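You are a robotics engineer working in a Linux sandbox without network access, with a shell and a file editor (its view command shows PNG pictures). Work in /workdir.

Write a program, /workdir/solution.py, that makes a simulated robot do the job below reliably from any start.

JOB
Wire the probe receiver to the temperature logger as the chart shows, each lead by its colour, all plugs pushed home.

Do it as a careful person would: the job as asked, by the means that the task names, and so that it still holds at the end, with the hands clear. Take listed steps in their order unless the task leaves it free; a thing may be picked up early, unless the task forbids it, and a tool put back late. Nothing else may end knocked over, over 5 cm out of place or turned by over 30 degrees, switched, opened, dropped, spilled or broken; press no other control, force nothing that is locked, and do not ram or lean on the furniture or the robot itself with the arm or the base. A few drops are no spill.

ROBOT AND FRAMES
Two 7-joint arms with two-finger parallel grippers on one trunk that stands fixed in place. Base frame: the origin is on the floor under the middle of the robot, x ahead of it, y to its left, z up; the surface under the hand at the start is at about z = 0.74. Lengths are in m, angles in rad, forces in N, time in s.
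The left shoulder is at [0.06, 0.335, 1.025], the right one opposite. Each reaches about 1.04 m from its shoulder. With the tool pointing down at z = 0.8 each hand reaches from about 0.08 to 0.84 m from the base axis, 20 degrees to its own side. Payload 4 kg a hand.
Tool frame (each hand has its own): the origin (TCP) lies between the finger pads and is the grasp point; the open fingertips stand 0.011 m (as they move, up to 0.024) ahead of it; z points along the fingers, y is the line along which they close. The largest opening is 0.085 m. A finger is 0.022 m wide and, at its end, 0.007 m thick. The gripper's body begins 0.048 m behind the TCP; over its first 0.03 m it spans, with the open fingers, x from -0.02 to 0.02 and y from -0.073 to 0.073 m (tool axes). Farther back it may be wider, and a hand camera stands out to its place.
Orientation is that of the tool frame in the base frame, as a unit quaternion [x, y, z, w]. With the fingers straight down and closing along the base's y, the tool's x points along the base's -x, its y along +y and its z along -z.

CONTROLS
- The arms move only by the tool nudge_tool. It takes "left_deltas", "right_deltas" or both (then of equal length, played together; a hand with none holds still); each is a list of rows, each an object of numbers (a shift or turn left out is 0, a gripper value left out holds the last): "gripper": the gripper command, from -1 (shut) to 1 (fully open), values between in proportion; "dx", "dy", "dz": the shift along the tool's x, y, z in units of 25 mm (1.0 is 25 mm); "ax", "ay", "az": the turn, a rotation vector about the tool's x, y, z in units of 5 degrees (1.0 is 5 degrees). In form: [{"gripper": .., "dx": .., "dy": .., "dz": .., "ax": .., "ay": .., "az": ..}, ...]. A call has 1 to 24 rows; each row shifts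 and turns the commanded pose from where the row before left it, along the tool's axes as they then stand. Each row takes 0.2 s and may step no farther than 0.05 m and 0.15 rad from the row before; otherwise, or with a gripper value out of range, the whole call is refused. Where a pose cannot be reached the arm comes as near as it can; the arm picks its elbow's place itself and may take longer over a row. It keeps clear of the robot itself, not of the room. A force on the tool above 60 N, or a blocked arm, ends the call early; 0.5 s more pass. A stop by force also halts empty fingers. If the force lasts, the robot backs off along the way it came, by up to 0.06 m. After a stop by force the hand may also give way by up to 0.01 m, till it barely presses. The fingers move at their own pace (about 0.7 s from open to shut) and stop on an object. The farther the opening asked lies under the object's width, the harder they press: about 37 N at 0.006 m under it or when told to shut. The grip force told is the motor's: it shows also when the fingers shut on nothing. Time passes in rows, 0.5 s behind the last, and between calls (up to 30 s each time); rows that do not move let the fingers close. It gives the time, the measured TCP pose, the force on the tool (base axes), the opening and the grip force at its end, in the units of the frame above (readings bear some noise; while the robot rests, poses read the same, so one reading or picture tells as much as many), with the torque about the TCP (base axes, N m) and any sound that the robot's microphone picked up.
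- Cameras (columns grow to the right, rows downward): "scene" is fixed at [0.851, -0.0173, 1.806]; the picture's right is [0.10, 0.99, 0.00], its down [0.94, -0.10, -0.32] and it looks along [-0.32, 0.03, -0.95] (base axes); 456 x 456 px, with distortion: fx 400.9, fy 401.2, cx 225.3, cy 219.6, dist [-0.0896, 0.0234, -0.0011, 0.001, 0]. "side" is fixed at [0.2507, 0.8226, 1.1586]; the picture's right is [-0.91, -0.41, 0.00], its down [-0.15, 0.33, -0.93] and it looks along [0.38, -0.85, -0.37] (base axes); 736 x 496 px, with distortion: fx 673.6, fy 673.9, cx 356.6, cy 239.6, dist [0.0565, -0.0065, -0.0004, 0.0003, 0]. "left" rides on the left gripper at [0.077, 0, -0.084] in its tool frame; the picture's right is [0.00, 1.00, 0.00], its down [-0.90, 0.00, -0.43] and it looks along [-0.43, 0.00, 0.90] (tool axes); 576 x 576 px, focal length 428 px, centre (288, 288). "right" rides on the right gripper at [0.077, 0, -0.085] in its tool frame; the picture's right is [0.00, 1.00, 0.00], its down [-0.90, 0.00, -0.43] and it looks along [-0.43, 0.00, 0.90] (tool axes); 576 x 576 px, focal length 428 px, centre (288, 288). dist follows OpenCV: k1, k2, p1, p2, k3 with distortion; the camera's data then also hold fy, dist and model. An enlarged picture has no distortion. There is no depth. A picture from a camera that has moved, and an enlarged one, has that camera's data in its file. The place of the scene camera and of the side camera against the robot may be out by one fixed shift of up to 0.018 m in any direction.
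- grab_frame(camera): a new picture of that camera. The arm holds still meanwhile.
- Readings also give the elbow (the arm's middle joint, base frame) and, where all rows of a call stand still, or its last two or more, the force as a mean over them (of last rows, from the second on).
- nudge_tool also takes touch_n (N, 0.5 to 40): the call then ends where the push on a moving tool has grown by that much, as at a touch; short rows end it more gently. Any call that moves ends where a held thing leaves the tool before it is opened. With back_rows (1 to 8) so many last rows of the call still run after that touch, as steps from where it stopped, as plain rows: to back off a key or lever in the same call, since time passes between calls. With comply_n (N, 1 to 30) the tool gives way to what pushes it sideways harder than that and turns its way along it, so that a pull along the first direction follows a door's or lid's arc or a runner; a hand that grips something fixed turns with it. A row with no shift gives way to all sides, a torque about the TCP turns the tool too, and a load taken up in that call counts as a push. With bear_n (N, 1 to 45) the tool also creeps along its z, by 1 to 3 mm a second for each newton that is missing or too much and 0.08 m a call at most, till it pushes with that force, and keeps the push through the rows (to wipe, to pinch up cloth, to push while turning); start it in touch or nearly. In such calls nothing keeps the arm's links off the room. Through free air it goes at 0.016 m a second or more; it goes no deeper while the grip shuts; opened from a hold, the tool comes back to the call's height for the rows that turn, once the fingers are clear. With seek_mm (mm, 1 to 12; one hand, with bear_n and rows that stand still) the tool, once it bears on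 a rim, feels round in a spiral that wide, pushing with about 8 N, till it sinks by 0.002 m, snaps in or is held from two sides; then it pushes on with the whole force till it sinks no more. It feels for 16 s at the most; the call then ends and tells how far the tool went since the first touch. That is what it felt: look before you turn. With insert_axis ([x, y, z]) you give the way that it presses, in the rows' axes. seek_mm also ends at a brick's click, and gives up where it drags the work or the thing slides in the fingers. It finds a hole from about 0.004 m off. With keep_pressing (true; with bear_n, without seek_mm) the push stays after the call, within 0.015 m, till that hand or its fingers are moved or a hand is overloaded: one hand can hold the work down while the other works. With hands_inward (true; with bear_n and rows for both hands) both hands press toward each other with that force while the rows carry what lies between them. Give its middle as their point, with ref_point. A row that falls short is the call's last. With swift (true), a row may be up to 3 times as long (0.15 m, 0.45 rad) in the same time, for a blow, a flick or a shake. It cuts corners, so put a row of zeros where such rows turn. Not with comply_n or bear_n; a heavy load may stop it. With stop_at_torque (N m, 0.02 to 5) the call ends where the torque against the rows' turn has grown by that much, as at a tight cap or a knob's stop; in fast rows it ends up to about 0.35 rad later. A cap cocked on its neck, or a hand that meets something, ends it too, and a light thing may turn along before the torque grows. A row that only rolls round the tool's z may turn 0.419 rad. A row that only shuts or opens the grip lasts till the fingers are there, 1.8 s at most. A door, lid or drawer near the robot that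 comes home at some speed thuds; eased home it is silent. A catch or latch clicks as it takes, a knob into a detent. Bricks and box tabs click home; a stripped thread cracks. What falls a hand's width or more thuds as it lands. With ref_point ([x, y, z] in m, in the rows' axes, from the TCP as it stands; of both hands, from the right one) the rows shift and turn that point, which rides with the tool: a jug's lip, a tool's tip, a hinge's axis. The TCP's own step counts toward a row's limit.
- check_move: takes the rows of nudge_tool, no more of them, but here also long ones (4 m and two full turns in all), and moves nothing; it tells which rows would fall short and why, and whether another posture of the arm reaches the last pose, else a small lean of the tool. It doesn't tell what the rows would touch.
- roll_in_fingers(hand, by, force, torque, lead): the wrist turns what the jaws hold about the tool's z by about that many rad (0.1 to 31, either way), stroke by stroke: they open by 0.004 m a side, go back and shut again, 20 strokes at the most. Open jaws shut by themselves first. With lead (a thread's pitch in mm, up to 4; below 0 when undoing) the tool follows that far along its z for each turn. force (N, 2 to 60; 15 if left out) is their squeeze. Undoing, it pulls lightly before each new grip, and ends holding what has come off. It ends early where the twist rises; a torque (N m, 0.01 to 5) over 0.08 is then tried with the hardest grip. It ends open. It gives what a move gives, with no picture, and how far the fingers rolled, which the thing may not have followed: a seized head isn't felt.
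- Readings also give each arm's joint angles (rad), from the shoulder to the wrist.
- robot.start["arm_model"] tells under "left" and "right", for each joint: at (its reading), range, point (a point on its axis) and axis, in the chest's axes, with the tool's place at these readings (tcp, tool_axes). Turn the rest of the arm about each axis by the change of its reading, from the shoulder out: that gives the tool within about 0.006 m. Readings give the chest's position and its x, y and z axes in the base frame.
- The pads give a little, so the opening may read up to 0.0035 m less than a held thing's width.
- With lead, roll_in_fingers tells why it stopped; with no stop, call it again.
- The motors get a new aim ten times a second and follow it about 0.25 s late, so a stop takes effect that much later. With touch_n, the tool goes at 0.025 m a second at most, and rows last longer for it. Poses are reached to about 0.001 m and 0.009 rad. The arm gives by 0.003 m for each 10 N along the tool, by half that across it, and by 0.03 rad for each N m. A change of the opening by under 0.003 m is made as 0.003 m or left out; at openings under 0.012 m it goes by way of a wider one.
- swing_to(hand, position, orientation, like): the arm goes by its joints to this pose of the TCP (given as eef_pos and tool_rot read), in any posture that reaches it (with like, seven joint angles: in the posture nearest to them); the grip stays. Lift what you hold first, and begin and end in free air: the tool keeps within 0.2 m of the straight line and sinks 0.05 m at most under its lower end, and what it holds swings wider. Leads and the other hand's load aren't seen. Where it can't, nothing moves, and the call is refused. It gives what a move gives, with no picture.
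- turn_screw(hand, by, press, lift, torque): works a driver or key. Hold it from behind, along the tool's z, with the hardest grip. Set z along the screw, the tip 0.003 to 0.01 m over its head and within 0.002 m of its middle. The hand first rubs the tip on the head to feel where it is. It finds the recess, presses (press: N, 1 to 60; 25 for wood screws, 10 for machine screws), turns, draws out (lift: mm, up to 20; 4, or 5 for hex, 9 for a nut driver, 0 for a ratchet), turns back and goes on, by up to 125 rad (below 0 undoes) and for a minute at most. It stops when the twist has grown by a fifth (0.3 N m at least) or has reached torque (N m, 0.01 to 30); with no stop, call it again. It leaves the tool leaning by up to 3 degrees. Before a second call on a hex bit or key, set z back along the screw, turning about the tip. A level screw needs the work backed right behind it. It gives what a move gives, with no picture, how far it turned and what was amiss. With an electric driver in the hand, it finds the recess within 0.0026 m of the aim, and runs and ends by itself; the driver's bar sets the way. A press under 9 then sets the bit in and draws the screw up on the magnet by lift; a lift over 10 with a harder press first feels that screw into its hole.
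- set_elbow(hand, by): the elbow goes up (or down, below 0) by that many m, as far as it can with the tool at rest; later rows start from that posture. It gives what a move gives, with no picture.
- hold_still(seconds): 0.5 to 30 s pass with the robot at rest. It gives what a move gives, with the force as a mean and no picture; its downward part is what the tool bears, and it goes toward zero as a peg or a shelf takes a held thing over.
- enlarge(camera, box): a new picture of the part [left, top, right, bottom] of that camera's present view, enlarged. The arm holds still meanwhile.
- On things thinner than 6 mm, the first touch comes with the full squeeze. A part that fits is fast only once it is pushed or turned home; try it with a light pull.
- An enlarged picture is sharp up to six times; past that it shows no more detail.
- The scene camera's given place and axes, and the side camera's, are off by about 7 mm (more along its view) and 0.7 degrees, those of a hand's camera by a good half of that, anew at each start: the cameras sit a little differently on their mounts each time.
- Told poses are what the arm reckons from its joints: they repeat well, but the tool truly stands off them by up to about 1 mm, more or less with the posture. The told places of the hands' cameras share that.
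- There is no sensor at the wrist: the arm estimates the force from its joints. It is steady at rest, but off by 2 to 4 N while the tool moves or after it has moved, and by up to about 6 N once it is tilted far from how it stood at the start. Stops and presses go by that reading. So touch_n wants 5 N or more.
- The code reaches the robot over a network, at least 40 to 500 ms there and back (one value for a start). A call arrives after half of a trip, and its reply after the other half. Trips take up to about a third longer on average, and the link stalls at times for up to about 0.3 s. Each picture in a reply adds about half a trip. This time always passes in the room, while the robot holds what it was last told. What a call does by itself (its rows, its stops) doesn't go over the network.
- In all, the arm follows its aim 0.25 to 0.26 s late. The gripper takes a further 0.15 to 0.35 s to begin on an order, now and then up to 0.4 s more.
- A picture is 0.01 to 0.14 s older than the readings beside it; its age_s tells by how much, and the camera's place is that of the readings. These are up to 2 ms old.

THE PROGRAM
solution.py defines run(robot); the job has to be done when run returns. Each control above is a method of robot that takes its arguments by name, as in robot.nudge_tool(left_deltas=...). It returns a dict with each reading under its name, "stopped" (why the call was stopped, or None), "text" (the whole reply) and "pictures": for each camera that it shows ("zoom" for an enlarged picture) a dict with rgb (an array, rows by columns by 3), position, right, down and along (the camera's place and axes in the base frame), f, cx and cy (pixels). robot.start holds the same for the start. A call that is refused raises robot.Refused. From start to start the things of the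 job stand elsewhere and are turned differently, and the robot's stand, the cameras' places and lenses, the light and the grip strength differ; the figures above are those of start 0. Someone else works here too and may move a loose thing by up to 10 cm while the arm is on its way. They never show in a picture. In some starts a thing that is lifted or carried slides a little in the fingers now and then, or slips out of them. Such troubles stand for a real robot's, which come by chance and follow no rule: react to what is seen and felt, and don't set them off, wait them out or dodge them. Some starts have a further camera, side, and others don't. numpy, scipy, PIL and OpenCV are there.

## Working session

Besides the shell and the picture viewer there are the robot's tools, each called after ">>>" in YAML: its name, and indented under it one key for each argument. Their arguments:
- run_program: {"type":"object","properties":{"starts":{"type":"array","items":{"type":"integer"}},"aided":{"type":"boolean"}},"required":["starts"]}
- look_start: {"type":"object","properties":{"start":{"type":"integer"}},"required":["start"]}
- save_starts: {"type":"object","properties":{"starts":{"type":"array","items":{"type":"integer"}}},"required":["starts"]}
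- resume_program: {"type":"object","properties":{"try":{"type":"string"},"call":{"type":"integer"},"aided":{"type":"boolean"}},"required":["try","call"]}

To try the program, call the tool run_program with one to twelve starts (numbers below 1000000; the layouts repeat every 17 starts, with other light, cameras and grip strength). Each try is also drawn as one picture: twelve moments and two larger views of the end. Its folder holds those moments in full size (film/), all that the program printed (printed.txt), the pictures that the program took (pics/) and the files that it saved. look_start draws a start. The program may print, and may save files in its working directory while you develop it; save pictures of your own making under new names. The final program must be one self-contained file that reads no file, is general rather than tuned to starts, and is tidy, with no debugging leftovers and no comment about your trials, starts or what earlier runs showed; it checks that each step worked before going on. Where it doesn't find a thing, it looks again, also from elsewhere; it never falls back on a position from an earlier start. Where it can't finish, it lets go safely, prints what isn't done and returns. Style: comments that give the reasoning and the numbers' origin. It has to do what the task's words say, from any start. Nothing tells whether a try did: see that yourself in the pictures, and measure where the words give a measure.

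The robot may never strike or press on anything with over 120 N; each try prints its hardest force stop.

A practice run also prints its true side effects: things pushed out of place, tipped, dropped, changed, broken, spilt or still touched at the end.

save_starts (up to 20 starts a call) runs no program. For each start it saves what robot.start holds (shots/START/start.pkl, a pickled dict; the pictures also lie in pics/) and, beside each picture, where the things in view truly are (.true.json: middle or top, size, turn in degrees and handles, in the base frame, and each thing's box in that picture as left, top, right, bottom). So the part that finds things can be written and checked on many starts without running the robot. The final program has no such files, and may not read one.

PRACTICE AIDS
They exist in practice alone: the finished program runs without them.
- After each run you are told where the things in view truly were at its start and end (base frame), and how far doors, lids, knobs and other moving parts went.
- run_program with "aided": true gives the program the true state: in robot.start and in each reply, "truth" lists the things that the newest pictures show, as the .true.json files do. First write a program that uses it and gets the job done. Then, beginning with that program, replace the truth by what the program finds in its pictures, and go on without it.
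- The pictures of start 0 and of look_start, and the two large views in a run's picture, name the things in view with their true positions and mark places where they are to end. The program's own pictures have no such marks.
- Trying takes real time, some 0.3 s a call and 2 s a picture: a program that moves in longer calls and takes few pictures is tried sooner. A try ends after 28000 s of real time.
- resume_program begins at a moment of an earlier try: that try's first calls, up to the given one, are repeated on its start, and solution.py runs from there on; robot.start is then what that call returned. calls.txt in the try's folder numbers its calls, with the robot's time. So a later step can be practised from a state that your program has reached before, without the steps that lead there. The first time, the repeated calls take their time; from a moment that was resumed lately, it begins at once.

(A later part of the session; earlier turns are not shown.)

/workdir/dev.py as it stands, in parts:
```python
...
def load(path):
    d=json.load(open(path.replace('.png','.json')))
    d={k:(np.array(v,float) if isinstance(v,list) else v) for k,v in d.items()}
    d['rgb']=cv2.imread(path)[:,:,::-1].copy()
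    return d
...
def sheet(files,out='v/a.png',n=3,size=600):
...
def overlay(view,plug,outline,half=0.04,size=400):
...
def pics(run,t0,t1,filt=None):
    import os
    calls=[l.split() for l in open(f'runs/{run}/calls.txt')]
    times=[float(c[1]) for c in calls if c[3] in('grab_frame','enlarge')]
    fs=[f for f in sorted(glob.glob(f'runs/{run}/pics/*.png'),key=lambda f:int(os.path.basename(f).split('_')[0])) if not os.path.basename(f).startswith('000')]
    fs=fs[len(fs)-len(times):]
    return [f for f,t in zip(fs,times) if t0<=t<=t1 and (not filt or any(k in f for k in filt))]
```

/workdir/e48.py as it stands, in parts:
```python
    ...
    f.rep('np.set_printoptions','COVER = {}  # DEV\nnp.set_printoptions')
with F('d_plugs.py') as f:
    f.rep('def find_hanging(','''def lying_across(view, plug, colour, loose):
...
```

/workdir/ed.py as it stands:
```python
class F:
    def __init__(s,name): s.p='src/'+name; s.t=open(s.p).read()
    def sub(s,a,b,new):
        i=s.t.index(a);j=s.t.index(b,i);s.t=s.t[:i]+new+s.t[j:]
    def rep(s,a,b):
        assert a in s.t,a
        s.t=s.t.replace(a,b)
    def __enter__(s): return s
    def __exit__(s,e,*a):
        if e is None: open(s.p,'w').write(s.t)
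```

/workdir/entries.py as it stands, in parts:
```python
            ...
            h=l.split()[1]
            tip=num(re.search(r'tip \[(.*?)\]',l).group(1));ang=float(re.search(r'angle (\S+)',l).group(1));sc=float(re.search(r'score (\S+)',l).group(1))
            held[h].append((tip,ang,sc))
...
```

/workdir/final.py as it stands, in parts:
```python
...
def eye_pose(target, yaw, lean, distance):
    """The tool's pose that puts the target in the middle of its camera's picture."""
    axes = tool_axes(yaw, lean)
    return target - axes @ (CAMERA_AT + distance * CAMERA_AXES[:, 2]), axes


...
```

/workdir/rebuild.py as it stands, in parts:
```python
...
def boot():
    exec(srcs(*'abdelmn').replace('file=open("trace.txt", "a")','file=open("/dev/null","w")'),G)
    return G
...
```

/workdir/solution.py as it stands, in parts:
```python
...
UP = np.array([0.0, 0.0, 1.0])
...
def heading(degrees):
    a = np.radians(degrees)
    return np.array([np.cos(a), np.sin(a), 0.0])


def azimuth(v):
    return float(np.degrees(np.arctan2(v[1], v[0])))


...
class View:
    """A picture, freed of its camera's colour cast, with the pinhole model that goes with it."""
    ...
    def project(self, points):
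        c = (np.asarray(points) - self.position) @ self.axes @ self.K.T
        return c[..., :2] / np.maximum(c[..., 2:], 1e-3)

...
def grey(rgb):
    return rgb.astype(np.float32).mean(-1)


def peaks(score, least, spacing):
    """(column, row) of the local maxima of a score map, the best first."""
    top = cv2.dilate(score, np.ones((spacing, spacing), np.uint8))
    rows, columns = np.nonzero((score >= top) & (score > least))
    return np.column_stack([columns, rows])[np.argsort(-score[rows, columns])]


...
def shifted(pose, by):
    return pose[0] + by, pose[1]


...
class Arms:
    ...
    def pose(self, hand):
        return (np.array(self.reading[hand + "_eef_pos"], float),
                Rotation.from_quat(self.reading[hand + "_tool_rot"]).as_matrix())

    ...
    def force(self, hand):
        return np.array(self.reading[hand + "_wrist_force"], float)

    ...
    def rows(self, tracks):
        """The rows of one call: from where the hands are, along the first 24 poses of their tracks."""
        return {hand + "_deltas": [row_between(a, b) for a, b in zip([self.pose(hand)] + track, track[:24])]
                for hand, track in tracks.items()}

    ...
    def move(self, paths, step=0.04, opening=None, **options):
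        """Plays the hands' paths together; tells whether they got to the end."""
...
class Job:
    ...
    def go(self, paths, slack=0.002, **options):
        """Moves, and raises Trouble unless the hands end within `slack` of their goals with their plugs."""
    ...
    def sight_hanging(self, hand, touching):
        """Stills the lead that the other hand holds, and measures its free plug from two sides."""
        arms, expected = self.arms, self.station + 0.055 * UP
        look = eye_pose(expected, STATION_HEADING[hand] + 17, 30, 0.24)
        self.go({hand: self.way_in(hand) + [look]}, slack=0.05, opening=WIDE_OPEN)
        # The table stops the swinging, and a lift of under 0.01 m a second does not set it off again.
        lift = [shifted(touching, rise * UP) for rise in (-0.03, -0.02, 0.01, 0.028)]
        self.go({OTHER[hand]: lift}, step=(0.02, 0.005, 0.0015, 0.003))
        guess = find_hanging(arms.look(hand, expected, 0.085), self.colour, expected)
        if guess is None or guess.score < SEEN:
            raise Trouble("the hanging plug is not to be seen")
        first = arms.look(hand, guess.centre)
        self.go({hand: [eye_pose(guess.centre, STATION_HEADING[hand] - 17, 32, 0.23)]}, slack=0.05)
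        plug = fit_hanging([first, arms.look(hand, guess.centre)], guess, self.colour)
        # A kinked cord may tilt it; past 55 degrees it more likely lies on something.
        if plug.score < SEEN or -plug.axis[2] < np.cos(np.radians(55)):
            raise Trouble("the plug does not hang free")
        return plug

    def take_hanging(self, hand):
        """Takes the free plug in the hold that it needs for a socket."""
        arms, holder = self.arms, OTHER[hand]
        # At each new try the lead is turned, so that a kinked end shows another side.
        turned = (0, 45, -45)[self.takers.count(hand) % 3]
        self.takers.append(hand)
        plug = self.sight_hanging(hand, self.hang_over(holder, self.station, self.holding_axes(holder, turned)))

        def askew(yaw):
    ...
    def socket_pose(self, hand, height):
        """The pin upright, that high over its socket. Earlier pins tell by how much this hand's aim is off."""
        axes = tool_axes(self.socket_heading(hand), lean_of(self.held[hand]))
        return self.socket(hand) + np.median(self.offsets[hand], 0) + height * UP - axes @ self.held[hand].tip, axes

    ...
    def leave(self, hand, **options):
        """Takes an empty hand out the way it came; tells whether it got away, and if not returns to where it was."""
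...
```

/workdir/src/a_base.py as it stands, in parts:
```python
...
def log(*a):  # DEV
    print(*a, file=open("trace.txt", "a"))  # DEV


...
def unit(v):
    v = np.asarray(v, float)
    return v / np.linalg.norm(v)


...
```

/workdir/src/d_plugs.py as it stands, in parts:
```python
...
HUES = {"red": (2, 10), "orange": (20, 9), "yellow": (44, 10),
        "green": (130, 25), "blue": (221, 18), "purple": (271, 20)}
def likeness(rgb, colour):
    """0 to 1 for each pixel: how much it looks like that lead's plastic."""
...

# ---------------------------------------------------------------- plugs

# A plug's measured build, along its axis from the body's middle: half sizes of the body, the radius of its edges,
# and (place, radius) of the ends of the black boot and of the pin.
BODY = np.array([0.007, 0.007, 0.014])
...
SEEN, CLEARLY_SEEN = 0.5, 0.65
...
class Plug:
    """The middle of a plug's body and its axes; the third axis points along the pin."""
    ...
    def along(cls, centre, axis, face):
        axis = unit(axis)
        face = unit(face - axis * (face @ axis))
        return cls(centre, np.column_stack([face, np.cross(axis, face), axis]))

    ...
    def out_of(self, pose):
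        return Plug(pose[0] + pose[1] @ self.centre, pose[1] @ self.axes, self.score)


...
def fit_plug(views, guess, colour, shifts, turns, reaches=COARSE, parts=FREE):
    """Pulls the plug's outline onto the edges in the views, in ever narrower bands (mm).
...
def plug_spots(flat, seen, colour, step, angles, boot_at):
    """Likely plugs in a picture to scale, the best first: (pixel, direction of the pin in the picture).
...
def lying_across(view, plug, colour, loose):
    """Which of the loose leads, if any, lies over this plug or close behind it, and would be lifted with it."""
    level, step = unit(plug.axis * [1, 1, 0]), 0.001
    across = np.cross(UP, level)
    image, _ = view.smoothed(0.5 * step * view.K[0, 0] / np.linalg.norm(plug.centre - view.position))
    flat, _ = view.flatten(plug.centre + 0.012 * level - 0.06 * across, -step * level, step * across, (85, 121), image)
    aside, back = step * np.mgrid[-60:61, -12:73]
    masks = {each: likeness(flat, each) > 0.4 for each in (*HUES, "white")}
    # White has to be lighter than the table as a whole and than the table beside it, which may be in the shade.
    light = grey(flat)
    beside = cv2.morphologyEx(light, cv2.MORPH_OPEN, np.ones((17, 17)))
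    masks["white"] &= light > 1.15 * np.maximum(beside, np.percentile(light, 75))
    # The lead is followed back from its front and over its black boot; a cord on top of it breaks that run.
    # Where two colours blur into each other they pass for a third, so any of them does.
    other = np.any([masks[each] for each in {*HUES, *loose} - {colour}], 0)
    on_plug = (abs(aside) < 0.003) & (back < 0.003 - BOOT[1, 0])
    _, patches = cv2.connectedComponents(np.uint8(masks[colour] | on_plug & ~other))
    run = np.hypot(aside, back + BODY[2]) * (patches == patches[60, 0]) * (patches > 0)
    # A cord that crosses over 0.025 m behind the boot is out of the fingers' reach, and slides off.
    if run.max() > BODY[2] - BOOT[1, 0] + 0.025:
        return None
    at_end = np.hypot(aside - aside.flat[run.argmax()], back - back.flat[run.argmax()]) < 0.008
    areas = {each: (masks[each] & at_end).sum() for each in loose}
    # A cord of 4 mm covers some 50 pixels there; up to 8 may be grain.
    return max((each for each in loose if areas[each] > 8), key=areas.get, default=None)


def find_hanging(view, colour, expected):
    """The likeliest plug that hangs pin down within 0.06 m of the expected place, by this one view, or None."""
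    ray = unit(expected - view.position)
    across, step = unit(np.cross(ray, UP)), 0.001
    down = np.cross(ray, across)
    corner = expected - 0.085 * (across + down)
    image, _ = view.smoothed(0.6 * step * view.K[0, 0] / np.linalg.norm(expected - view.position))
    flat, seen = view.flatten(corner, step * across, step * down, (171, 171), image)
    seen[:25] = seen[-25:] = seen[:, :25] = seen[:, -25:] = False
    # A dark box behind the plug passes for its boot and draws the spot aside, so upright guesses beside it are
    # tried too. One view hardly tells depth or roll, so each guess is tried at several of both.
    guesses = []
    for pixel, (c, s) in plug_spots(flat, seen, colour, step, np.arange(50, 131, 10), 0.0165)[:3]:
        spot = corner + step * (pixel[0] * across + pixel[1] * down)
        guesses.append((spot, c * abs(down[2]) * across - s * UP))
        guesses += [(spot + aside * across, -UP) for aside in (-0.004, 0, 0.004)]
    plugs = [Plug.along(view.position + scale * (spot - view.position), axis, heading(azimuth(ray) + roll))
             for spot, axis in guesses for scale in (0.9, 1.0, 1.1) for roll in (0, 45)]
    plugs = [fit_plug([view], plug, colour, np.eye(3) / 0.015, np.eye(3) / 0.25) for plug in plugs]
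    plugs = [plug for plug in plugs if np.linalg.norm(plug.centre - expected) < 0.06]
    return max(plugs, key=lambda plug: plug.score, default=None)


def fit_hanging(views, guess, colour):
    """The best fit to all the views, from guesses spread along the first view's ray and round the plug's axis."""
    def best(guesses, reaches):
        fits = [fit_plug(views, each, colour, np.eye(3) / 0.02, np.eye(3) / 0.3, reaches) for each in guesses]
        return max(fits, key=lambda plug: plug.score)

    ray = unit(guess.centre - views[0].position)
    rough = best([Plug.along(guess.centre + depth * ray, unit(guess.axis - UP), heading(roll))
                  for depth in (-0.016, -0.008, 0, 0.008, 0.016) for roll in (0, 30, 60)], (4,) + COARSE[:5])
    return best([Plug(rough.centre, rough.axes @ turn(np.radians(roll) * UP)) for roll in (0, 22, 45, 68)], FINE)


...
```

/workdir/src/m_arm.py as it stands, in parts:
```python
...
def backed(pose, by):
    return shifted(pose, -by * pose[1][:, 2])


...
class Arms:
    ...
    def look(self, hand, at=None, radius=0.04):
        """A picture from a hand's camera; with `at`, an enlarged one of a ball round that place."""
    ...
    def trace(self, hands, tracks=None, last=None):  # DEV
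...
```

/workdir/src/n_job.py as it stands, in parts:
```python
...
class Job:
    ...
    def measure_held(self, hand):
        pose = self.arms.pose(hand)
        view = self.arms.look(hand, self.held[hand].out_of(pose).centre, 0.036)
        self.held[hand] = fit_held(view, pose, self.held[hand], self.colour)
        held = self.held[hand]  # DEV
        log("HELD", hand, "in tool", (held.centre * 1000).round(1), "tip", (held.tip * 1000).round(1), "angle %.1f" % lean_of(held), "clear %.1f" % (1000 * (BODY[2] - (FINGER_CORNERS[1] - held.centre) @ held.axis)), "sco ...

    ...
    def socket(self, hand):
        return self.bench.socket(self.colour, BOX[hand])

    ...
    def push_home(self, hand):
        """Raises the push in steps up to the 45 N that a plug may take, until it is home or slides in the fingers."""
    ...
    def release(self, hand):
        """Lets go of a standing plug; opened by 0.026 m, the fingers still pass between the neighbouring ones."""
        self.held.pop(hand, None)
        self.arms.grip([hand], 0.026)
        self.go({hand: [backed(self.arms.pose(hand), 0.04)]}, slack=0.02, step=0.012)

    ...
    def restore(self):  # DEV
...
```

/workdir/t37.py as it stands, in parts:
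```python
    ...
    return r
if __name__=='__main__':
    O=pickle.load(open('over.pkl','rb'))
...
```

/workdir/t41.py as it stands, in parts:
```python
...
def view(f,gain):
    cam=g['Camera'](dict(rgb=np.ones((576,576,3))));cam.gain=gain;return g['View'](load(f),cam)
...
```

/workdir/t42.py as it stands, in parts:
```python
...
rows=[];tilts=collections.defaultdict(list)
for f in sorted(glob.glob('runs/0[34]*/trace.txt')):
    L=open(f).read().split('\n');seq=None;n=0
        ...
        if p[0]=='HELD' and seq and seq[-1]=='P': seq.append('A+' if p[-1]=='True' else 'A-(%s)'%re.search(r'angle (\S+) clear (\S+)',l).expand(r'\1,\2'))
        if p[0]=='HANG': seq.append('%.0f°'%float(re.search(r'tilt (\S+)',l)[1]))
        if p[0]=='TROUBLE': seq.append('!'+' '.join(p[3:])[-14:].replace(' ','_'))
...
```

View /workdir/v/a.png

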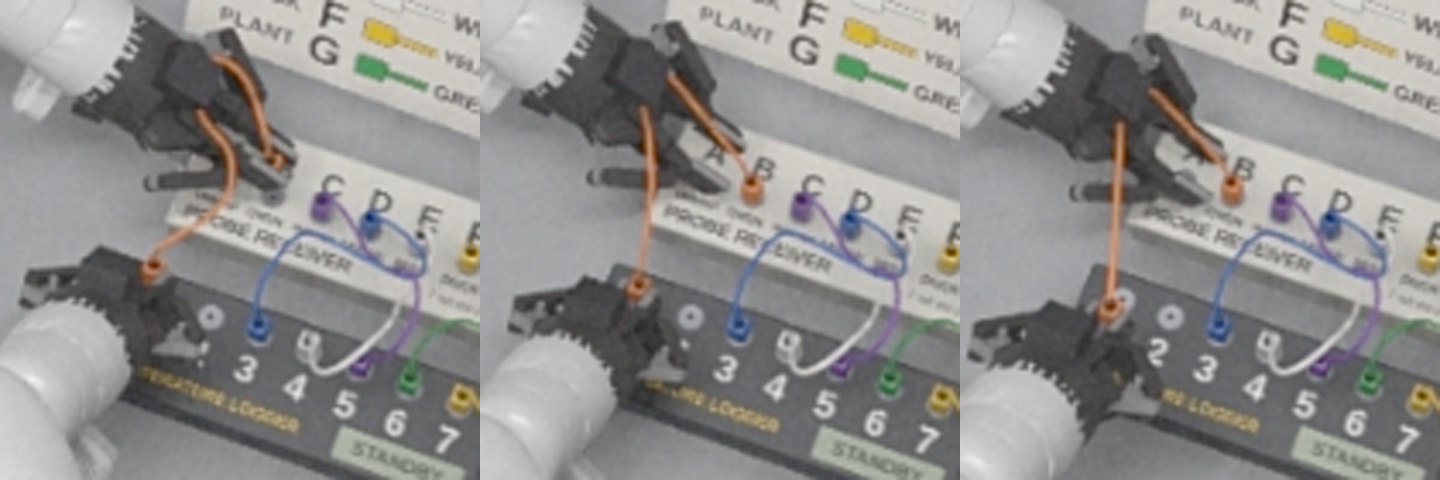

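```bash
cd /workdir && cat mkprobe.py; cat build.sh; cat probe.py | head -40; sed -n '500,520p' runs/048_start21/calls.txt | cut -c1-120; ls runs/048_start21/*.pkl | tail -4; ls runs/048_start21/pics/000*png
```

```text
# usage: mkprobe.py BODYFILE -> DEV build with the rebuilt survey of 044_start590866 and a custom run()
import sys,os,pickle
from rebuild import *
if not os.path.exists('state590866.pkl'):
    g=boot();B,C=survey('044_start590866')
    r=B.rows['receiver'];B.rows['receiver']=g['Row'](*r.centre+[0.0002,-0.0019,0],r.yaw)
    pickle.dump(dict(rows={k:(*r.centre,r.yaw) for k,r in B.rows.items()},wiring=B.wiring,prints=B.prints,station=B.free_station(),done=['green'],held={},cameras={h:(c.gain,c.mount) for h,c in C.items()}),open('state590866.pkl','wb'))
os.system('./build.sh')
open('solution.py','a').write('\nRESUME = %r\n'%open('state590866.pkl','rb').read()+open(sys.argv[1]).read())
#!/bin/sh
cd /workdir && cat src/*.py > solution.py && python -m py_compile solution.py
# usage: probe.py BODYFILE -> solution.py = sources + a run() with that body
import sys,os,re
s=''.join(open('src/'+f).read() for f in sorted(os.listdir('src')) if f.endswith('.py'))
s=s[:s.index('def run(robot):')]
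head='''def run(robot):
    robot.start["pictures"] = {h: {"rgb": np.ones((576, 576, 3))} for h in HANDS}
    arms = Arms(robot)
    if "left_eef_pos" not in robot.start or "left_wrist_force" not in robot.start:
        arms.reading = robot.hold_still(seconds=0.5)
    def probe(tag, cam="right"):
        r = robot.grab_frame(camera=cam)
        print(tag, arms.reading["clock"], arms.pose("left")[0], "F", arms.force("left"), arms.reading["stopped"] or "")
'''
open('solution.py','w').write(s+head+open(sys.argv[1]).read())
os.system('python -m py_compile solution.py')
500 1048.3 s nudge_tool
501 1050.9 s nudge_tool
502 1053.0 s nudge_tool
503 1055.4 s nudge_tool
504 1057.3 s nudge_tool
505 1059.2 s nudge_tool
506 1061.1 s nudge_tool
507 1063.0 s nudge_tool
508 1064.2 s nudge_tool
509 1066.0 s nudge_tool
510 1067.9 s nudge_tool
511 1069.6 s nudge_tool
512 1070.0 s enlarge
513 1072.0 s nudge_tool
514 1072.4 s grab_frame
515 1073.7 s nudge_tool
516 1077.4 s nudge_tool
517 1077.8 s grab_frame
518 1079.7 s nudge_tool
519 1080.0 s grab_frame
520 1081.3 s nudge_tool
runs/048_start21/state_847.3.pkl
runs/048_start21/state_890.1.pkl
runs/048_start21/state_964.6.pkl
runs/048_start21/state_988.3.pkl
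runs/048_start21/pics/000_left.png
runs/048_start21/pics/000_right.png
runs/048_start21/pics/000_scene.png
runs/048_start21/pics/000_side.png
```

```bash
cd /workdir && cat > mk2.py <<'E'
# usage: mk2.py STATEFILE BODYFILE -> DEV build with that state and a custom run()
import sys,os
os.system('./build.sh')
open('solution.py','a').write('\nRESUME = %r\n'%open(sys.argv[1],'rb').read()+open(sys.argv[2]).read())
os.system('python -m py_compile solution.py')
E
cat > body.txt <<'E'
def shots(robot, job, right=True):
    c = job.arms.pose("left"); at = c[0] - 0.05 * c[1][:, 2]
    for cam, half in (("scene", 45), ("side", 95)):
        p = robot.grab_frame(camera=cam)["pictures"][cam]
        u, v = View(p, job.arms.cameras["left"]).project(at)
        H, W = p["rgb"].shape[:2]
        u, v = np.clip(u, half, W - half), np.clip(v, half, H - half)
        robot.enlarge(camera=cam, box=[int(u - half), int(v - half), int(u + half), int(v + half)])
    if right: robot.grab_frame(camera="right")
    log("SHOT", job.arms.reading["clock"], job.arms.force("left"), job.arms.force("right"))


def run(robot):
    job = Job(robot); job.restore(); arms = job.arms
    arms.reading = robot.hold_still(seconds=0.5)
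    job.colour = "orange"; job.held.pop("left")
    shots(robot, job)
    hovering = job.socket_pose("right", 0.03)
    job.go({"right": [hovering]}, slack=0.04, step=0.006)
    logger = job.bench.rows["logger"]
    for up, ahead, left in ((0.05, 0.0, -0.01), (0.09, 0.02, -0.02), (0.12, 0.04, -0.03), (0.15, 0.05, -0.04)):
        arms.move({"right": [shifted(hovering, up * UP + ahead * logger.ahead + left * logger.left)]}, step=0.012, touch_n=12)
        shots(robot, job, False)
    log(job.leave("left", touch_n=8))
    shots(robot, job)
E
python mk2.py runs/048_start21/state_1026.3.pkl body.txt
```

```text
(no output)
```

>>> resume_program:
  try: "048_start21"
  call: 515

```text
start 21: the program ran to its end; ended at 1107 s after 35 calls; force stops 0; side effects: orange lead a is still touched; orange lead is still touched; picture: runs/049_start21/film.png
truly, at the start (base frame, m): red lead middle [0.636, -0.282, 0.744]; red plug middle [0.782, -0.234, 0.747], turned -77.0 degrees; red plug middle [0.493, -0.338, 0.747], turned -70.0 degrees; orange lead middle [0.711, 0.29, 0.742]; orange plug middle [0.862, 0.307, 0.747], turned -84.0 degrees; orange plug middle [0.561, 0.274, 0.747], turned -84.0 degrees; purple lead middle [0.779, 0.378, 0.742]; purple plug middle [0.928, 0.354, 0.747], turned -99.0 degrees; purple plug middle [0.629, 0.402, 0.747], turned -99.0 degrees; blue lead middle [0.629, -0.173, 0.742]; blue plug middle [0.78, -0.17, 0.747], turned -89.0 degrees; blue plug middle [0.477, -0.175, 0.747], turned -89.0 degrees; white lead middle [0.697, 0.48, 0.742]; white plug middle [0.84, 0.53, 0.747], turned -71.0 degrees; white plug middle [0.554, 0.43, 0.747], turned -71.0 degrees; yellow lead middle [0.576, 0.339, 0.742]
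truly, at the end (base frame, m): red lead middle [0.45, 0.073, 0.745]; red plug middle [0.459, 0.219, 0.749], turned -23.0 degrees; red plug middle [0.499, -0.059, 0.747], turned 30.0 degrees; orange lead middle [0.718, 0.178, 0.918]; orange plug middle [0.672, 0.142, 0.985], turned 92.0 degrees; orange plug middle [0.726, 0.139, 0.793], turned 1.0 degrees; purple lead middle [0.662, 0.033, 0.863]; purple plug middle [0.726, 0.1, 0.793], turned 0.0 degrees; purple plug middle [0.624, 0.027, 0.793], turned -178.0 degrees; blue lead middle [0.677, 0.06, 0.858]; blue plug middle [0.621, 0.103, 0.793], turned 89.0 degrees; blue plug middle [0.727, 0.062, 0.793], turned 62.0 degrees; white lead middle [0.641, 0.029, 0.862]; white plug middle [0.728, 0.024, 0.793], turned -3.0 degrees; white plug middle [0.622, 0.065, 0.793], turned 179.0 degrees; yellow lead middle [0.653, -0.061, 0.861]
```

```bash
cd /workdir && grep -E "SHOT|LEAVE|^True|^False" runs/049_start21/trace.txt | cut -c1-150; python - <<'E'
from dev import *
fs=[f for f in sorted(glob.glob('runs/049_start21/pics/*zoom.png'))]
ims=[(255*(cv2.imread(f)/255)**0.6).astype(np.uint8) for f in fs]
sheet(ims[0::2]+ims[1::2],n=6,size=330)
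E
```

```text
SHOT 1075.1 [ 0.5  0.4 -1.5] [-3.4  0.3  1.3]
SHOT 1083.5 [0.5 1.5 0.1] [-2.6  1.1  0.5]
SHOT 1088.8 [0.5 1.4 0.2] [-2.5  1.2 -0.1]
SHOT 1093.3 [0.2 1.4 0.2] [-2.3  0.3  0.1]
SHOT 1097.9 [-0.4 -0.3  2. ] [-2.2  2.5 -3.1]
LEAVE left orange 1102.1 [0.006  0.0013 0.002 ] [-0.9 -0.7 -0.9] stopped in row 3 (left hand): the force on the tool changed by as much as was asked; 
False
SHOT 1103.7 [ 0.5 -0.6 -1. ] [-2.9  1.9 -0.4]
```

View /workdir/v/a.png

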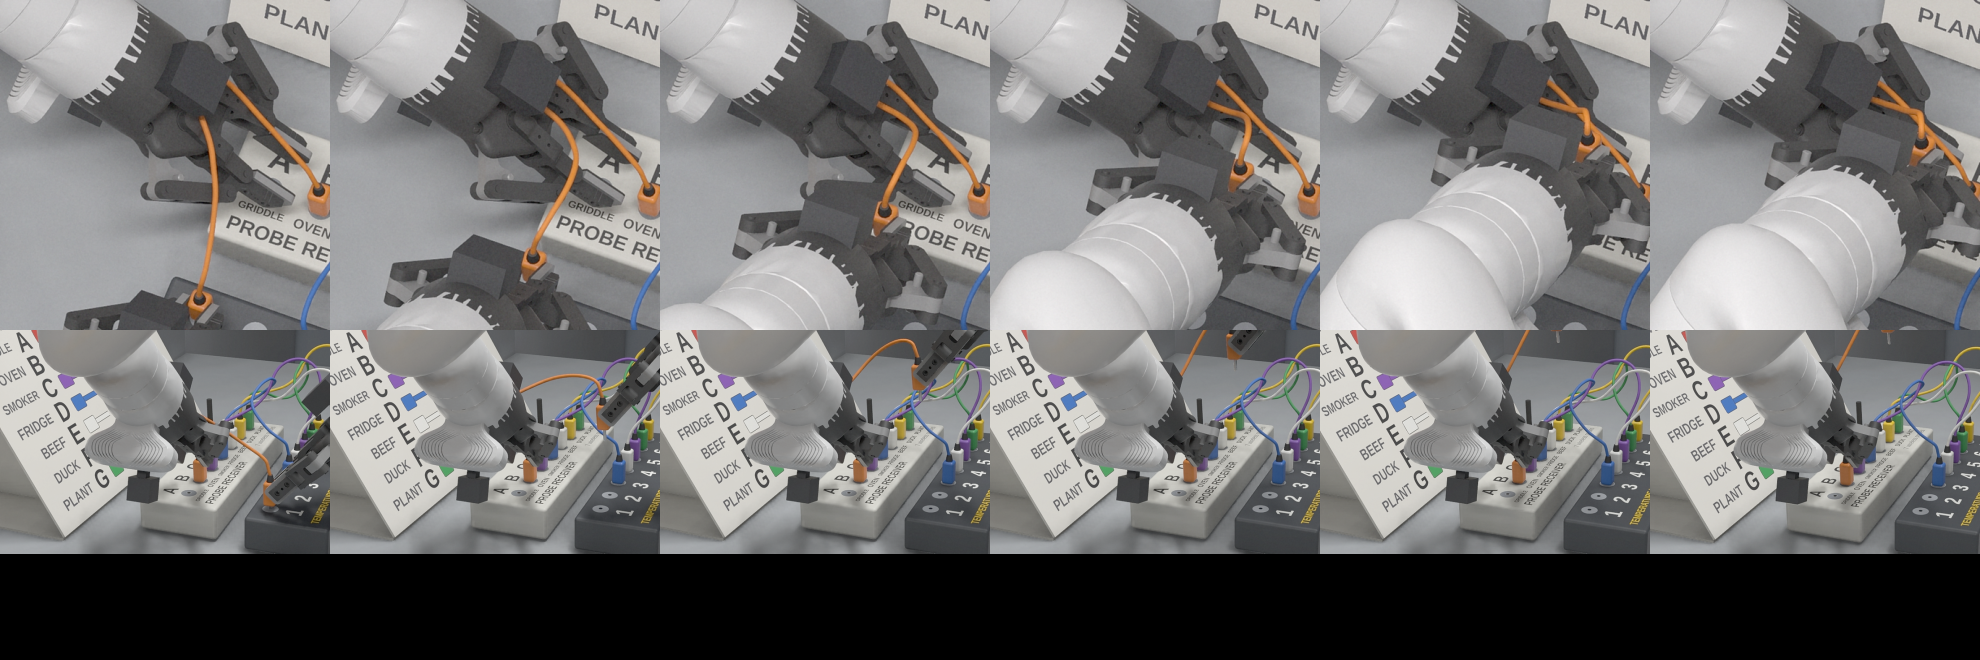

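```bash
cd /workdir && cat > body.txt <<'E'
def run(robot):
    job = Job(robot); job.restore(); arms = job.arms
    arms.reading = robot.hold_still(seconds=0.5)
    job.colour = "orange"; job.held.pop("left")
    job.push_home("right"); job.release("right"); job.leave("right")
    c = arms.pose("left"); at = c[0] - 0.085 * c[1][:, 2] - 0.04 * c[1][:, 0]
    for yaw, lean, d in ((180, 40, 0.24), (215, 45, 0.24), (235, 50, 0.24)):
        arms.move({"right": [eye_pose(at, yaw, lean, d)]})
        v = arms.look("right", at, 0.06)
        log("AXES", [v.project(c[0] + c[1] @ p).round() for p in ([-0.02, 0, -0.048], [-0.02, 0, -0.078], [-0.04, 0, -0.078], [-0.06, 0, -0.1])])
E
python mk2.py runs/048_start21/state_1026.3.pkl body.txt
```

```text
(no output)
```

>>> resume_program:
  try: "048_start21"
  call: 515

```text
start 21: the program ran to its end; ended at 1099 s after 16 calls; force stops 0; side effects: orange lead is still touched; picture: runs/050_start21/film.png
truly, at the start (base frame, m): red lead middle [0.636, -0.282, 0.744]; red plug middle [0.782, -0.234, 0.747], turned -77.0 degrees; red plug middle [0.493, -0.338, 0.747], turned -70.0 degrees; orange lead middle [0.711, 0.29, 0.742]; orange plug middle [0.862, 0.307, 0.747], turned -84.0 degrees; orange plug middle [0.561, 0.274, 0.747], turned -84.0 degrees; purple lead middle [0.779, 0.378, 0.742]; purple plug middle [0.928, 0.354, 0.747], turned -99.0 degrees; purple plug middle [0.629, 0.402, 0.747], turned -99.0 degrees; blue lead middle [0.629, -0.173, 0.742]; blue plug middle [0.78, -0.17, 0.747], turned -89.0 degrees; blue plug middle [0.477, -0.175, 0.747], turned -89.0 degrees; white lead middle [0.697, 0.48, 0.742]; white plug middle [0.84, 0.53, 0.747], turned -71.0 degrees;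 white plug middle [0.554, 0.43, 0.747], turned -71.0 degrees; yellow lead middle [0.576, 0.339, 0.742]
truly, at the end (base frame, m): red lead middle [0.45, 0.073, 0.745]; red plug middle [0.459, 0.219, 0.749], turned -23.0 degrees; red plug middle [0.499, -0.059, 0.747], turned 30.0 degrees; orange lead middle [0.7, 0.185, 0.866]; orange plug middle [0.62, 0.179, 0.793], turned 92.0 degrees; orange plug middle [0.723, 0.136, 0.793], turned 1.0 degrees; purple lead middle [0.66, 0.031, 0.863]; purple plug middle [0.724, 0.097, 0.793], turned 1.0 degrees; purple plug middle [0.624, 0.027, 0.793], turned -178.0 degrees; blue lead middle [0.676, 0.058, 0.858]; blue plug middle [0.621, 0.103, 0.793], turned 89.0 degrees; blue plug middle [0.725, 0.059, 0.793], turned 63.0 degrees; white lead middle [0.64, 0.027, 0.862]; white plug middle [0.726, 0.021, 0.793], turned -2.0 degrees; white plug middle [0.622, 0.065, 0.793], turned 179.0 degrees; yellow lead middle [0.653, -0.062, 0.861]
```

```bash
cd /workdir && grep -E "AXES" runs/050_start21/trace.txt | cut -c1-150; python - <<'E'
from dev import *
fs=[f for f in sorted(glob.glob('runs/050_start21/pics/*zoom.png'))]
ims=[(255*(cv2.imread(f)/255)**0.5).astype(np.uint8) for f in fs]
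sheet(ims,n=3,size=576)
E
```

```text
AXES [array([213., 126.]), array([311., 203.]), array([248., 264.]), array([258., 394.])]
AXES [array([225., 103.]), array([309., 212.]), array([256., 261.]), array([265., 399.])]
AXES [array([239.,  90.]), array([301., 208.]), array([262., 258.]), array([269., 399.])]
```

View /workdir/v/a.png

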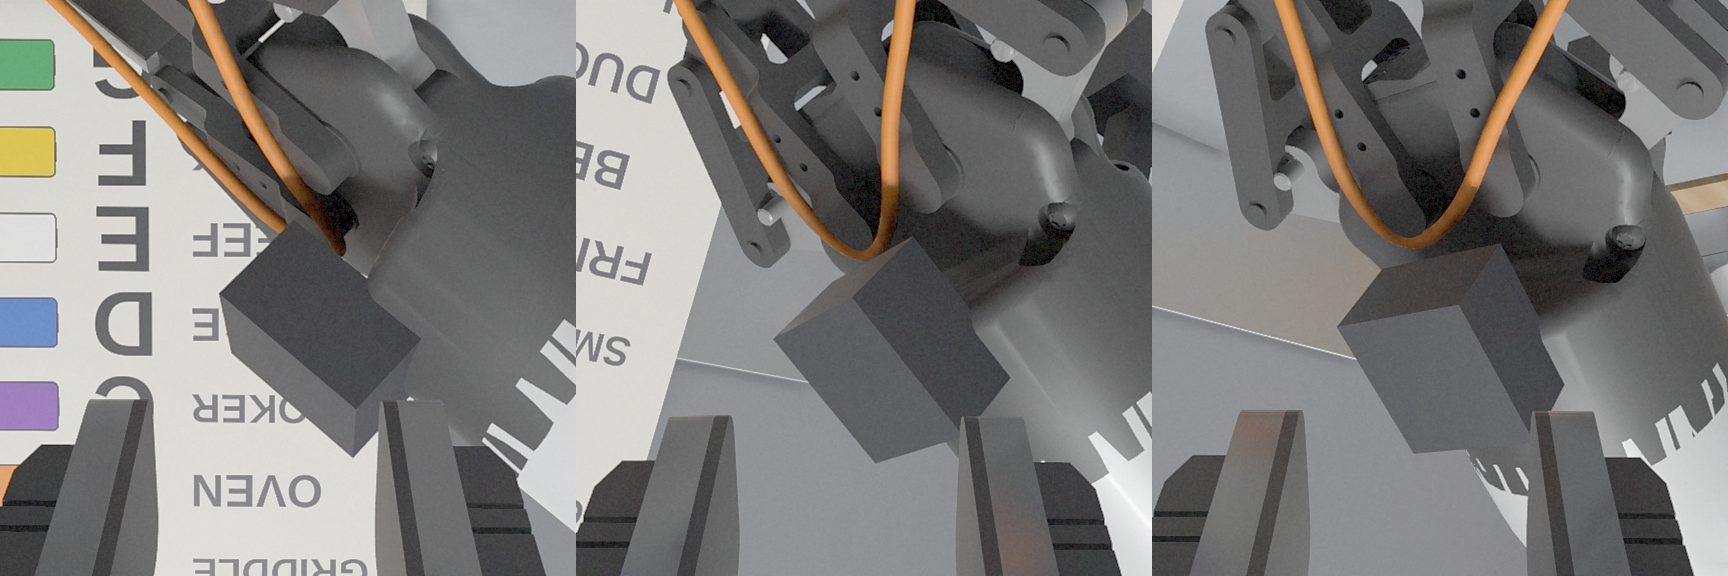

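```bash
cd /workdir && cat > body.txt <<'E'
def run(robot):
    job = Job(robot); job.restore(); arms = job.arms
    arms.reading = robot.hold_still(seconds=0.5)
    job.colour = "orange"; job.held.pop("left")
    logger = job.bench.rows["logger"]
    begin = arms.pose("left")
    arms.move({"left": [backed(begin, -0.02)]}, step=0.01)
    hovering = job.socket_pose("right", 0.03)
    job.go({"right": [hovering, shifted(hovering, 0.06 * UP)]}, slack=0.04, step=0.006)
    for k in range(1, 13):
        arms.move({"right": [shifted(hovering, 0.06 * UP - 0.008 * k * unit(0.6 * logger.ahead + logger.left))]}, step=0.004)
        arms.reading = robot.hold_still(seconds=0.5)
        log("TUG", k, arms.force("left"), arms.force("right"), "span %.3f" % np.linalg.norm(job.held["right"].out_of(arms.pose("right")).tip - job.socket("left")))
        if np.linalg.norm(arms.force("right")) > 25: break
    robot.enlarge(camera="scene", box=[140, 130, 280, 270])
    log(job.leave("left", touch_n=8))
    robot.enlarge(camera="scene", box=[140, 130, 280, 270])
    job.measure_held("right")
E
python mk2.py runs/048_start21/state_1026.3.pkl body.txt
```

```text
(no output)
```

>>> resume_program:
  try: "048_start21"
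  call: 515

```text
start 21: the program ran to its end; ended at 1124 s after 32 calls; force stops 0; side effects: orange lead a is still touched; picture: runs/051_start21/film.png
truly, at the start (base frame, m): red lead middle [0.636, -0.282, 0.744]; red plug middle [0.782, -0.234, 0.747], turned -77.0 degrees; red plug middle [0.493, -0.338, 0.747], turned -70.0 degrees; orange lead middle [0.711, 0.29, 0.742]; orange plug middle [0.862, 0.307, 0.747], turned -84.0 degrees; orange plug middle [0.561, 0.274, 0.747], turned -84.0 degrees; purple lead middle [0.779, 0.378, 0.742]; purple plug middle [0.928, 0.354, 0.747], turned -99.0 degrees; purple plug middle [0.629, 0.402, 0.747], turned -99.0 degrees; blue lead middle [0.629, -0.173, 0.742]; blue plug middle [0.78, -0.17, 0.747], turned -89.0 degrees; blue plug middle [0.477, -0.175, 0.747], turned -89.0 degrees; white lead middle [0.697, 0.48, 0.742]; white plug middle [0.84, 0.53, 0.747], turned -71.0 degrees; white plug middle [0.554, 0.43, 0.747], turned -71.0 degrees; yellow lead middle [0.576, 0.339, 0.742]
truly, at the end (base frame, m): red lead middle [0.45, 0.073, 0.745]; red plug middle [0.459, 0.219, 0.749], turned -23.0 degrees; red plug middle [0.499, -0.059, 0.747], turned 30.0 degrees; orange lead middle [0.671, 0.142, 0.887]; orange plug middle [0.574, 0.096, 0.895], turned 91.0 degrees; orange plug middle [0.723, 0.135, 0.793], turned 1.0 degrees; purple lead middle [0.66, 0.032, 0.863]; purple plug middle [0.724, 0.097, 0.793], turned 1.0 degrees; purple plug middle [0.624, 0.027, 0.793], turned -178.0 degrees; blue lead middle [0.676, 0.058, 0.858]; blue plug middle [0.621, 0.103, 0.793], turned 89.0 degrees; blue plug middle [0.725, 0.059, 0.793], turned 63.0 degrees; white lead middle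 [0.64, 0.027, 0.862]; white plug middle [0.726, 0.021, 0.793], turned -2.0 degrees; white plug middle [0.622, 0.065, 0.793], turned 179.0 degrees; yellow lead middle [0.653, -0.062, 0.861]
```

```bash
cd /workdir && grep -E "TUG|LEAVE|HELD" runs/051_start21/trace.txt | cut -c1-150; python - <<'E'
from dev import *
fs=[f for f in sorted(glob.glob('runs/051_start21/pics/*zoom.png'))]
ims=[(255*(cv2.imread(f)/255)**0.6).astype(np.uint8) for f in fs]
sheet(ims,n=3,size=400)
E
```

```text
TUG 1 [-0.1  1.   0.3] [-2.   0.1  0.6] span 0.145
TUG 2 [-0.2  0.9  0.2] [-1.9  0.2  0.5] span 0.146
TUG 3 [-0.3  1.   0.3] [-2.3  1.2  0.6] span 0.148
TUG 4 [-0.2  0.9  0.3] [-1.9  1.1 -0.3] span 0.150
TUG 5 [-0.5  0.7  0.2] [-2.3  1.3  0.2] span 0.153
TUG 6 [-0.7  0.5  0.5] [-2.6  0.7  0.3] span 0.156
TUG 7 [-1.2  0.1  0.3] [-1.2  0.9 -0.4] span 0.159
TUG 8 [-1.9 -0.2  0. ] [-1.9  2.8  0.2] span 0.162
TUG 9 [ 0.4  1.3 -0.3] [-2.6  1.1  1.3] span 0.167
TUG 10 [ 0.3  1.2 -0.3] [-1.9  1.6  1.2] span 0.171
TUG 11 [ 0.3  1.1 -0.2] [-2.7 -0.2  2.3] span 0.175
TUG 12 [ 0.3  1.2 -0.3] [-2.6  0.1  1.7] span 0.179
LEAVE left orange 1120.6 [0.0278 0.0721 0.0388] [ 0.3 -0.1  0.6] None
HELD right in tool [-2.9  0.4 26. ] tip [15.9  0.3 46.8] angle 42.0 clear 6.2 score 0.87 width 0.0139 True
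```

View /workdir/v/a.png

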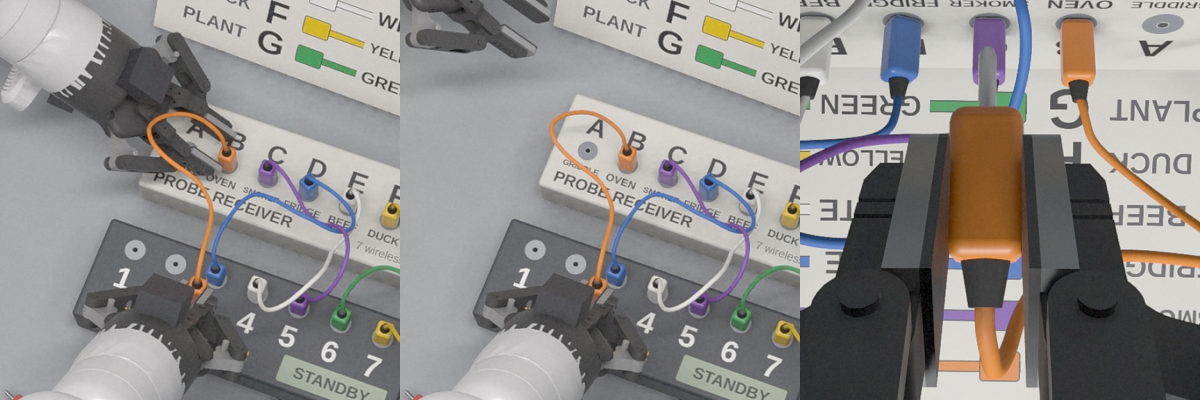

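```bash
cd /workdir && cp final_047.py solution.py && rm -rf src_old048 && cp -r src src_old048 && cat > e52.py <<'E'
from ed import F
with F('d_plugs.py') as f:
    f.rep('''

# ---------------------------------------------------------------- plugs
''','''

def painted(flat, colour):
    """Which pixels of a picture at 1 mm a pixel show that lead."""
    mask = likeness(flat, colour) > 0.4
    if colour == "white":
        # It has to be lighter than the table as a whole, and than the table just beside a body's width of it.
        light = grey(flat)
        beside = cv2.morphologyEx(light, cv2.MORPH_OPEN, np.ones((17, 17)))
        mask &= light > 1.15 * np.maximum(beside, np.percentile(light, 75))
    return mask


# ---------------------------------------------------------------- plugs
''')
    f.sub('    masks = {each: likeness(flat, each) > 0.4','    # The lead is followed back','''    masks = {each: painted(flat, each) for each in (*HUES, "white")}
''')
    f.sub('    # A dark box behind the plug passes','def fit_hanging','''
    def place(pixel):
        return corner + step * (pixel[0] * across + pixel[1] * down)

    def fits(guesses):
        # One view hardly tells depth or roll, so each guess is tried at several of both.
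        plugs = [Plug.along(view.position + scale * (spot - view.position), axis, heading(azimuth(ray) + roll))
                 for spot, axis in guesses for scale in (0.9, 1.0, 1.1) for roll in (0, 45)]
        plugs = [fit_plug([view], plug, colour, np.eye(3) / 0.015, np.eye(3) / 0.25) for plug in plugs]
        return [plug for plug in plugs if np.linalg.norm(plug.centre - expected) < 0.07]

    # A dark box behind the plug passes for its boot and draws the spot aside, so upright guesses beside it are
    # tried too.
    plugs = []
    for pixel, (c, s) in plug_spots(flat, seen, colour, step, np.arange(50, 131, 10), 0.0165)[:3]:
        plugs += fits([(place(pixel), c * abs(down[2]) * across - s * UP)])
        plugs += fits([(place(pixel) + aside * across, -UP) for aside in (-0.004, 0, 0.004)])
    if not any(plug.score > CLEARLY_SEEN for plug in plugs):
        # A kinked cord may tilt it away by some 45 degrees; seen so, end on, it is a mere patch of its colour.
        patch = cv2.GaussianBlur(np.float32(painted(flat, colour)), (0, 0), 5) * seen
        for pixel in peaks(patch, 0.4, 21)[:2]:
            plugs += fits([(place(pixel), heading(azimuth(ray) + away) - UP) for away in range(-80, 81, 20)])
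    return max(plugs, key=lambda plug: plug.score, default=None)


''')
E
python e52.py && ./build.sh && cp final_047.py solution.py && cat > t43.py <<'E'
from rebuild import *
import re,sys,time
from multiprocessing import Pool
g=boot();old={};exec(''.join(open('src_old048/'+f).read() for f in sorted(os.listdir('src_old048')) if f[0] in 'abd'),old)
def cases():
    out=[]
    for tf in sorted(glob.glob('runs/0[34]*/trace.txt')):
        run=tf.split('/')[1];L=open(tf).read().split('\n');colour=None
        for i,l in enumerate(L):
            if l.startswith('====='): colour=l.split()[1]
            if l.startswith('STEP') and 'take_hanging' in l:
                t=float(l.split()[1]);hand='left' if 'left' in l else 'right';info={}
                for m in L[i+1:]:
                    if m.startswith(('STEP','=====')): break
                    if m.startswith('GUESS'): info['guess']=float(re.search(r'score (\S+)',m)[1])
                    if m.startswith('HANG'): info['tilt']=float(re.search(r'tilt (\S+)',m)[1])
                    if 'not to be seen' in m: info['unseen']=1
                sf='runs/%s/state_%.1f.pkl'%(run,t)
                if info and os.path.exists(sf): out.append((run,t,hand,colour,info,sf))
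    return out
def one(c):
    run,t,hand,colour,info,sf=c;st=pickle.load(open(sf,'rb'))
    fs=[f for f in pics(run,t+0.5,t+60) if 'zoom' in f]
    cam=g['Camera'](dict(rgb=np.ones((576,576,3))));cam.gain,cam.mount=st['cameras'][hand]
    v=g['View'](load(fs[0]),cam);t0=time.time()
    p=g['find_hanging'](v,colour,st['station']+[0,0,0.055]);dt=time.time()-t0
    im=overlay(v,p,g['outline'],0.045,270) if p else cv2.resize(cv2.imread(fs[0]),(270,270))
    h=None
    if p and 'tilt' in info: h=g['fit_hanging']([g['View'](load(f),cam) for f in fs[1:3]],p,colour)
    tilt=lambda p:np.degrees(np.arccos(-p.axis[2]))
    cv2.putText(im,'%s %.0f'%(run[4:],t),(4,262),0,0.45,(0,255,255),1,cv2.LINE_AA)
    return im,(run,t,colour,info,p and '%.2f tilt %.0f'%(p.score,tilt(p)),h and 'both %.2f tilt %.0f'%(h.score,tilt(h)),'%.1fs'%dt)
if __name__=='__main__':
    C=cases();print(len(C))
    C=[c for c in C if 'unseen' in c[4] or c[4].get('guess',1)<0.7 or c[4].get('tilt',0)>38]
    with Pool(2) as P: R=P.map(one,C,1)
    for r in R: print(*r[1])
    sheet([r[0] for r in R],n=7,size=270)
E
python t43.py
```

```text
213
033_start32 1398.7 yellow {'guess': 0.95, 'tilt': 57.1} 0.95 tilt 53 both 0.94 tilt 57 0.3s
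033_start32 1427.4 yellow {'guess': 0.96, 'tilt': 54.8} 0.96 tilt 54 both 0.94 tilt 55 0.3s
041_start17 470.6 blue {'guess': 0.93, 'tilt': 43.5} 0.93 tilt 41 both 0.92 tilt 43 0.3s
048_start19 114.8 green {'unseen': 1} 0.94 tilt 53 None 0.7s
048_start19 148.5 green {'unseen': 1} 0.93 tilt 46 None 0.7s
048_start19 181.1 green {'unseen': 1} 0.90 tilt 53 None 0.7s
048_start19 251.4 green {'guess': 0.51, 'tilt': 41.7} 0.95 tilt 53 both 0.81 tilt 42 0.7s
048_start652919 486.8 blue {'unseen': 1} 0.97 tilt 46 None 1.1s
048_start652919 521.1 blue {'unseen': 1} 0.88 tilt 44 None 1.0s
048_start652919 555.1 blue {'unseen': 1} 0.97 tilt 47 None 1.1s
048_start652919 647.1 blue {'unseen': 1} None None 0.1s
048_start652919 687.4 blue {'unseen': 1} 0.64 tilt 24 None 1.2s
048_start652919 723.7 blue {'unseen': 1} None None 0.1s
048_start652919 1925.4 blue {'unseen': 1} 0.83 tilt 47 None 0.7s
048_start652919 1960.9 blue {'unseen': 1} 0.96 tilt 48 None 0.7s
048_start652919 1994.2 blue {'unseen': 1} 0.81 tilt 47 None 0.7s
```

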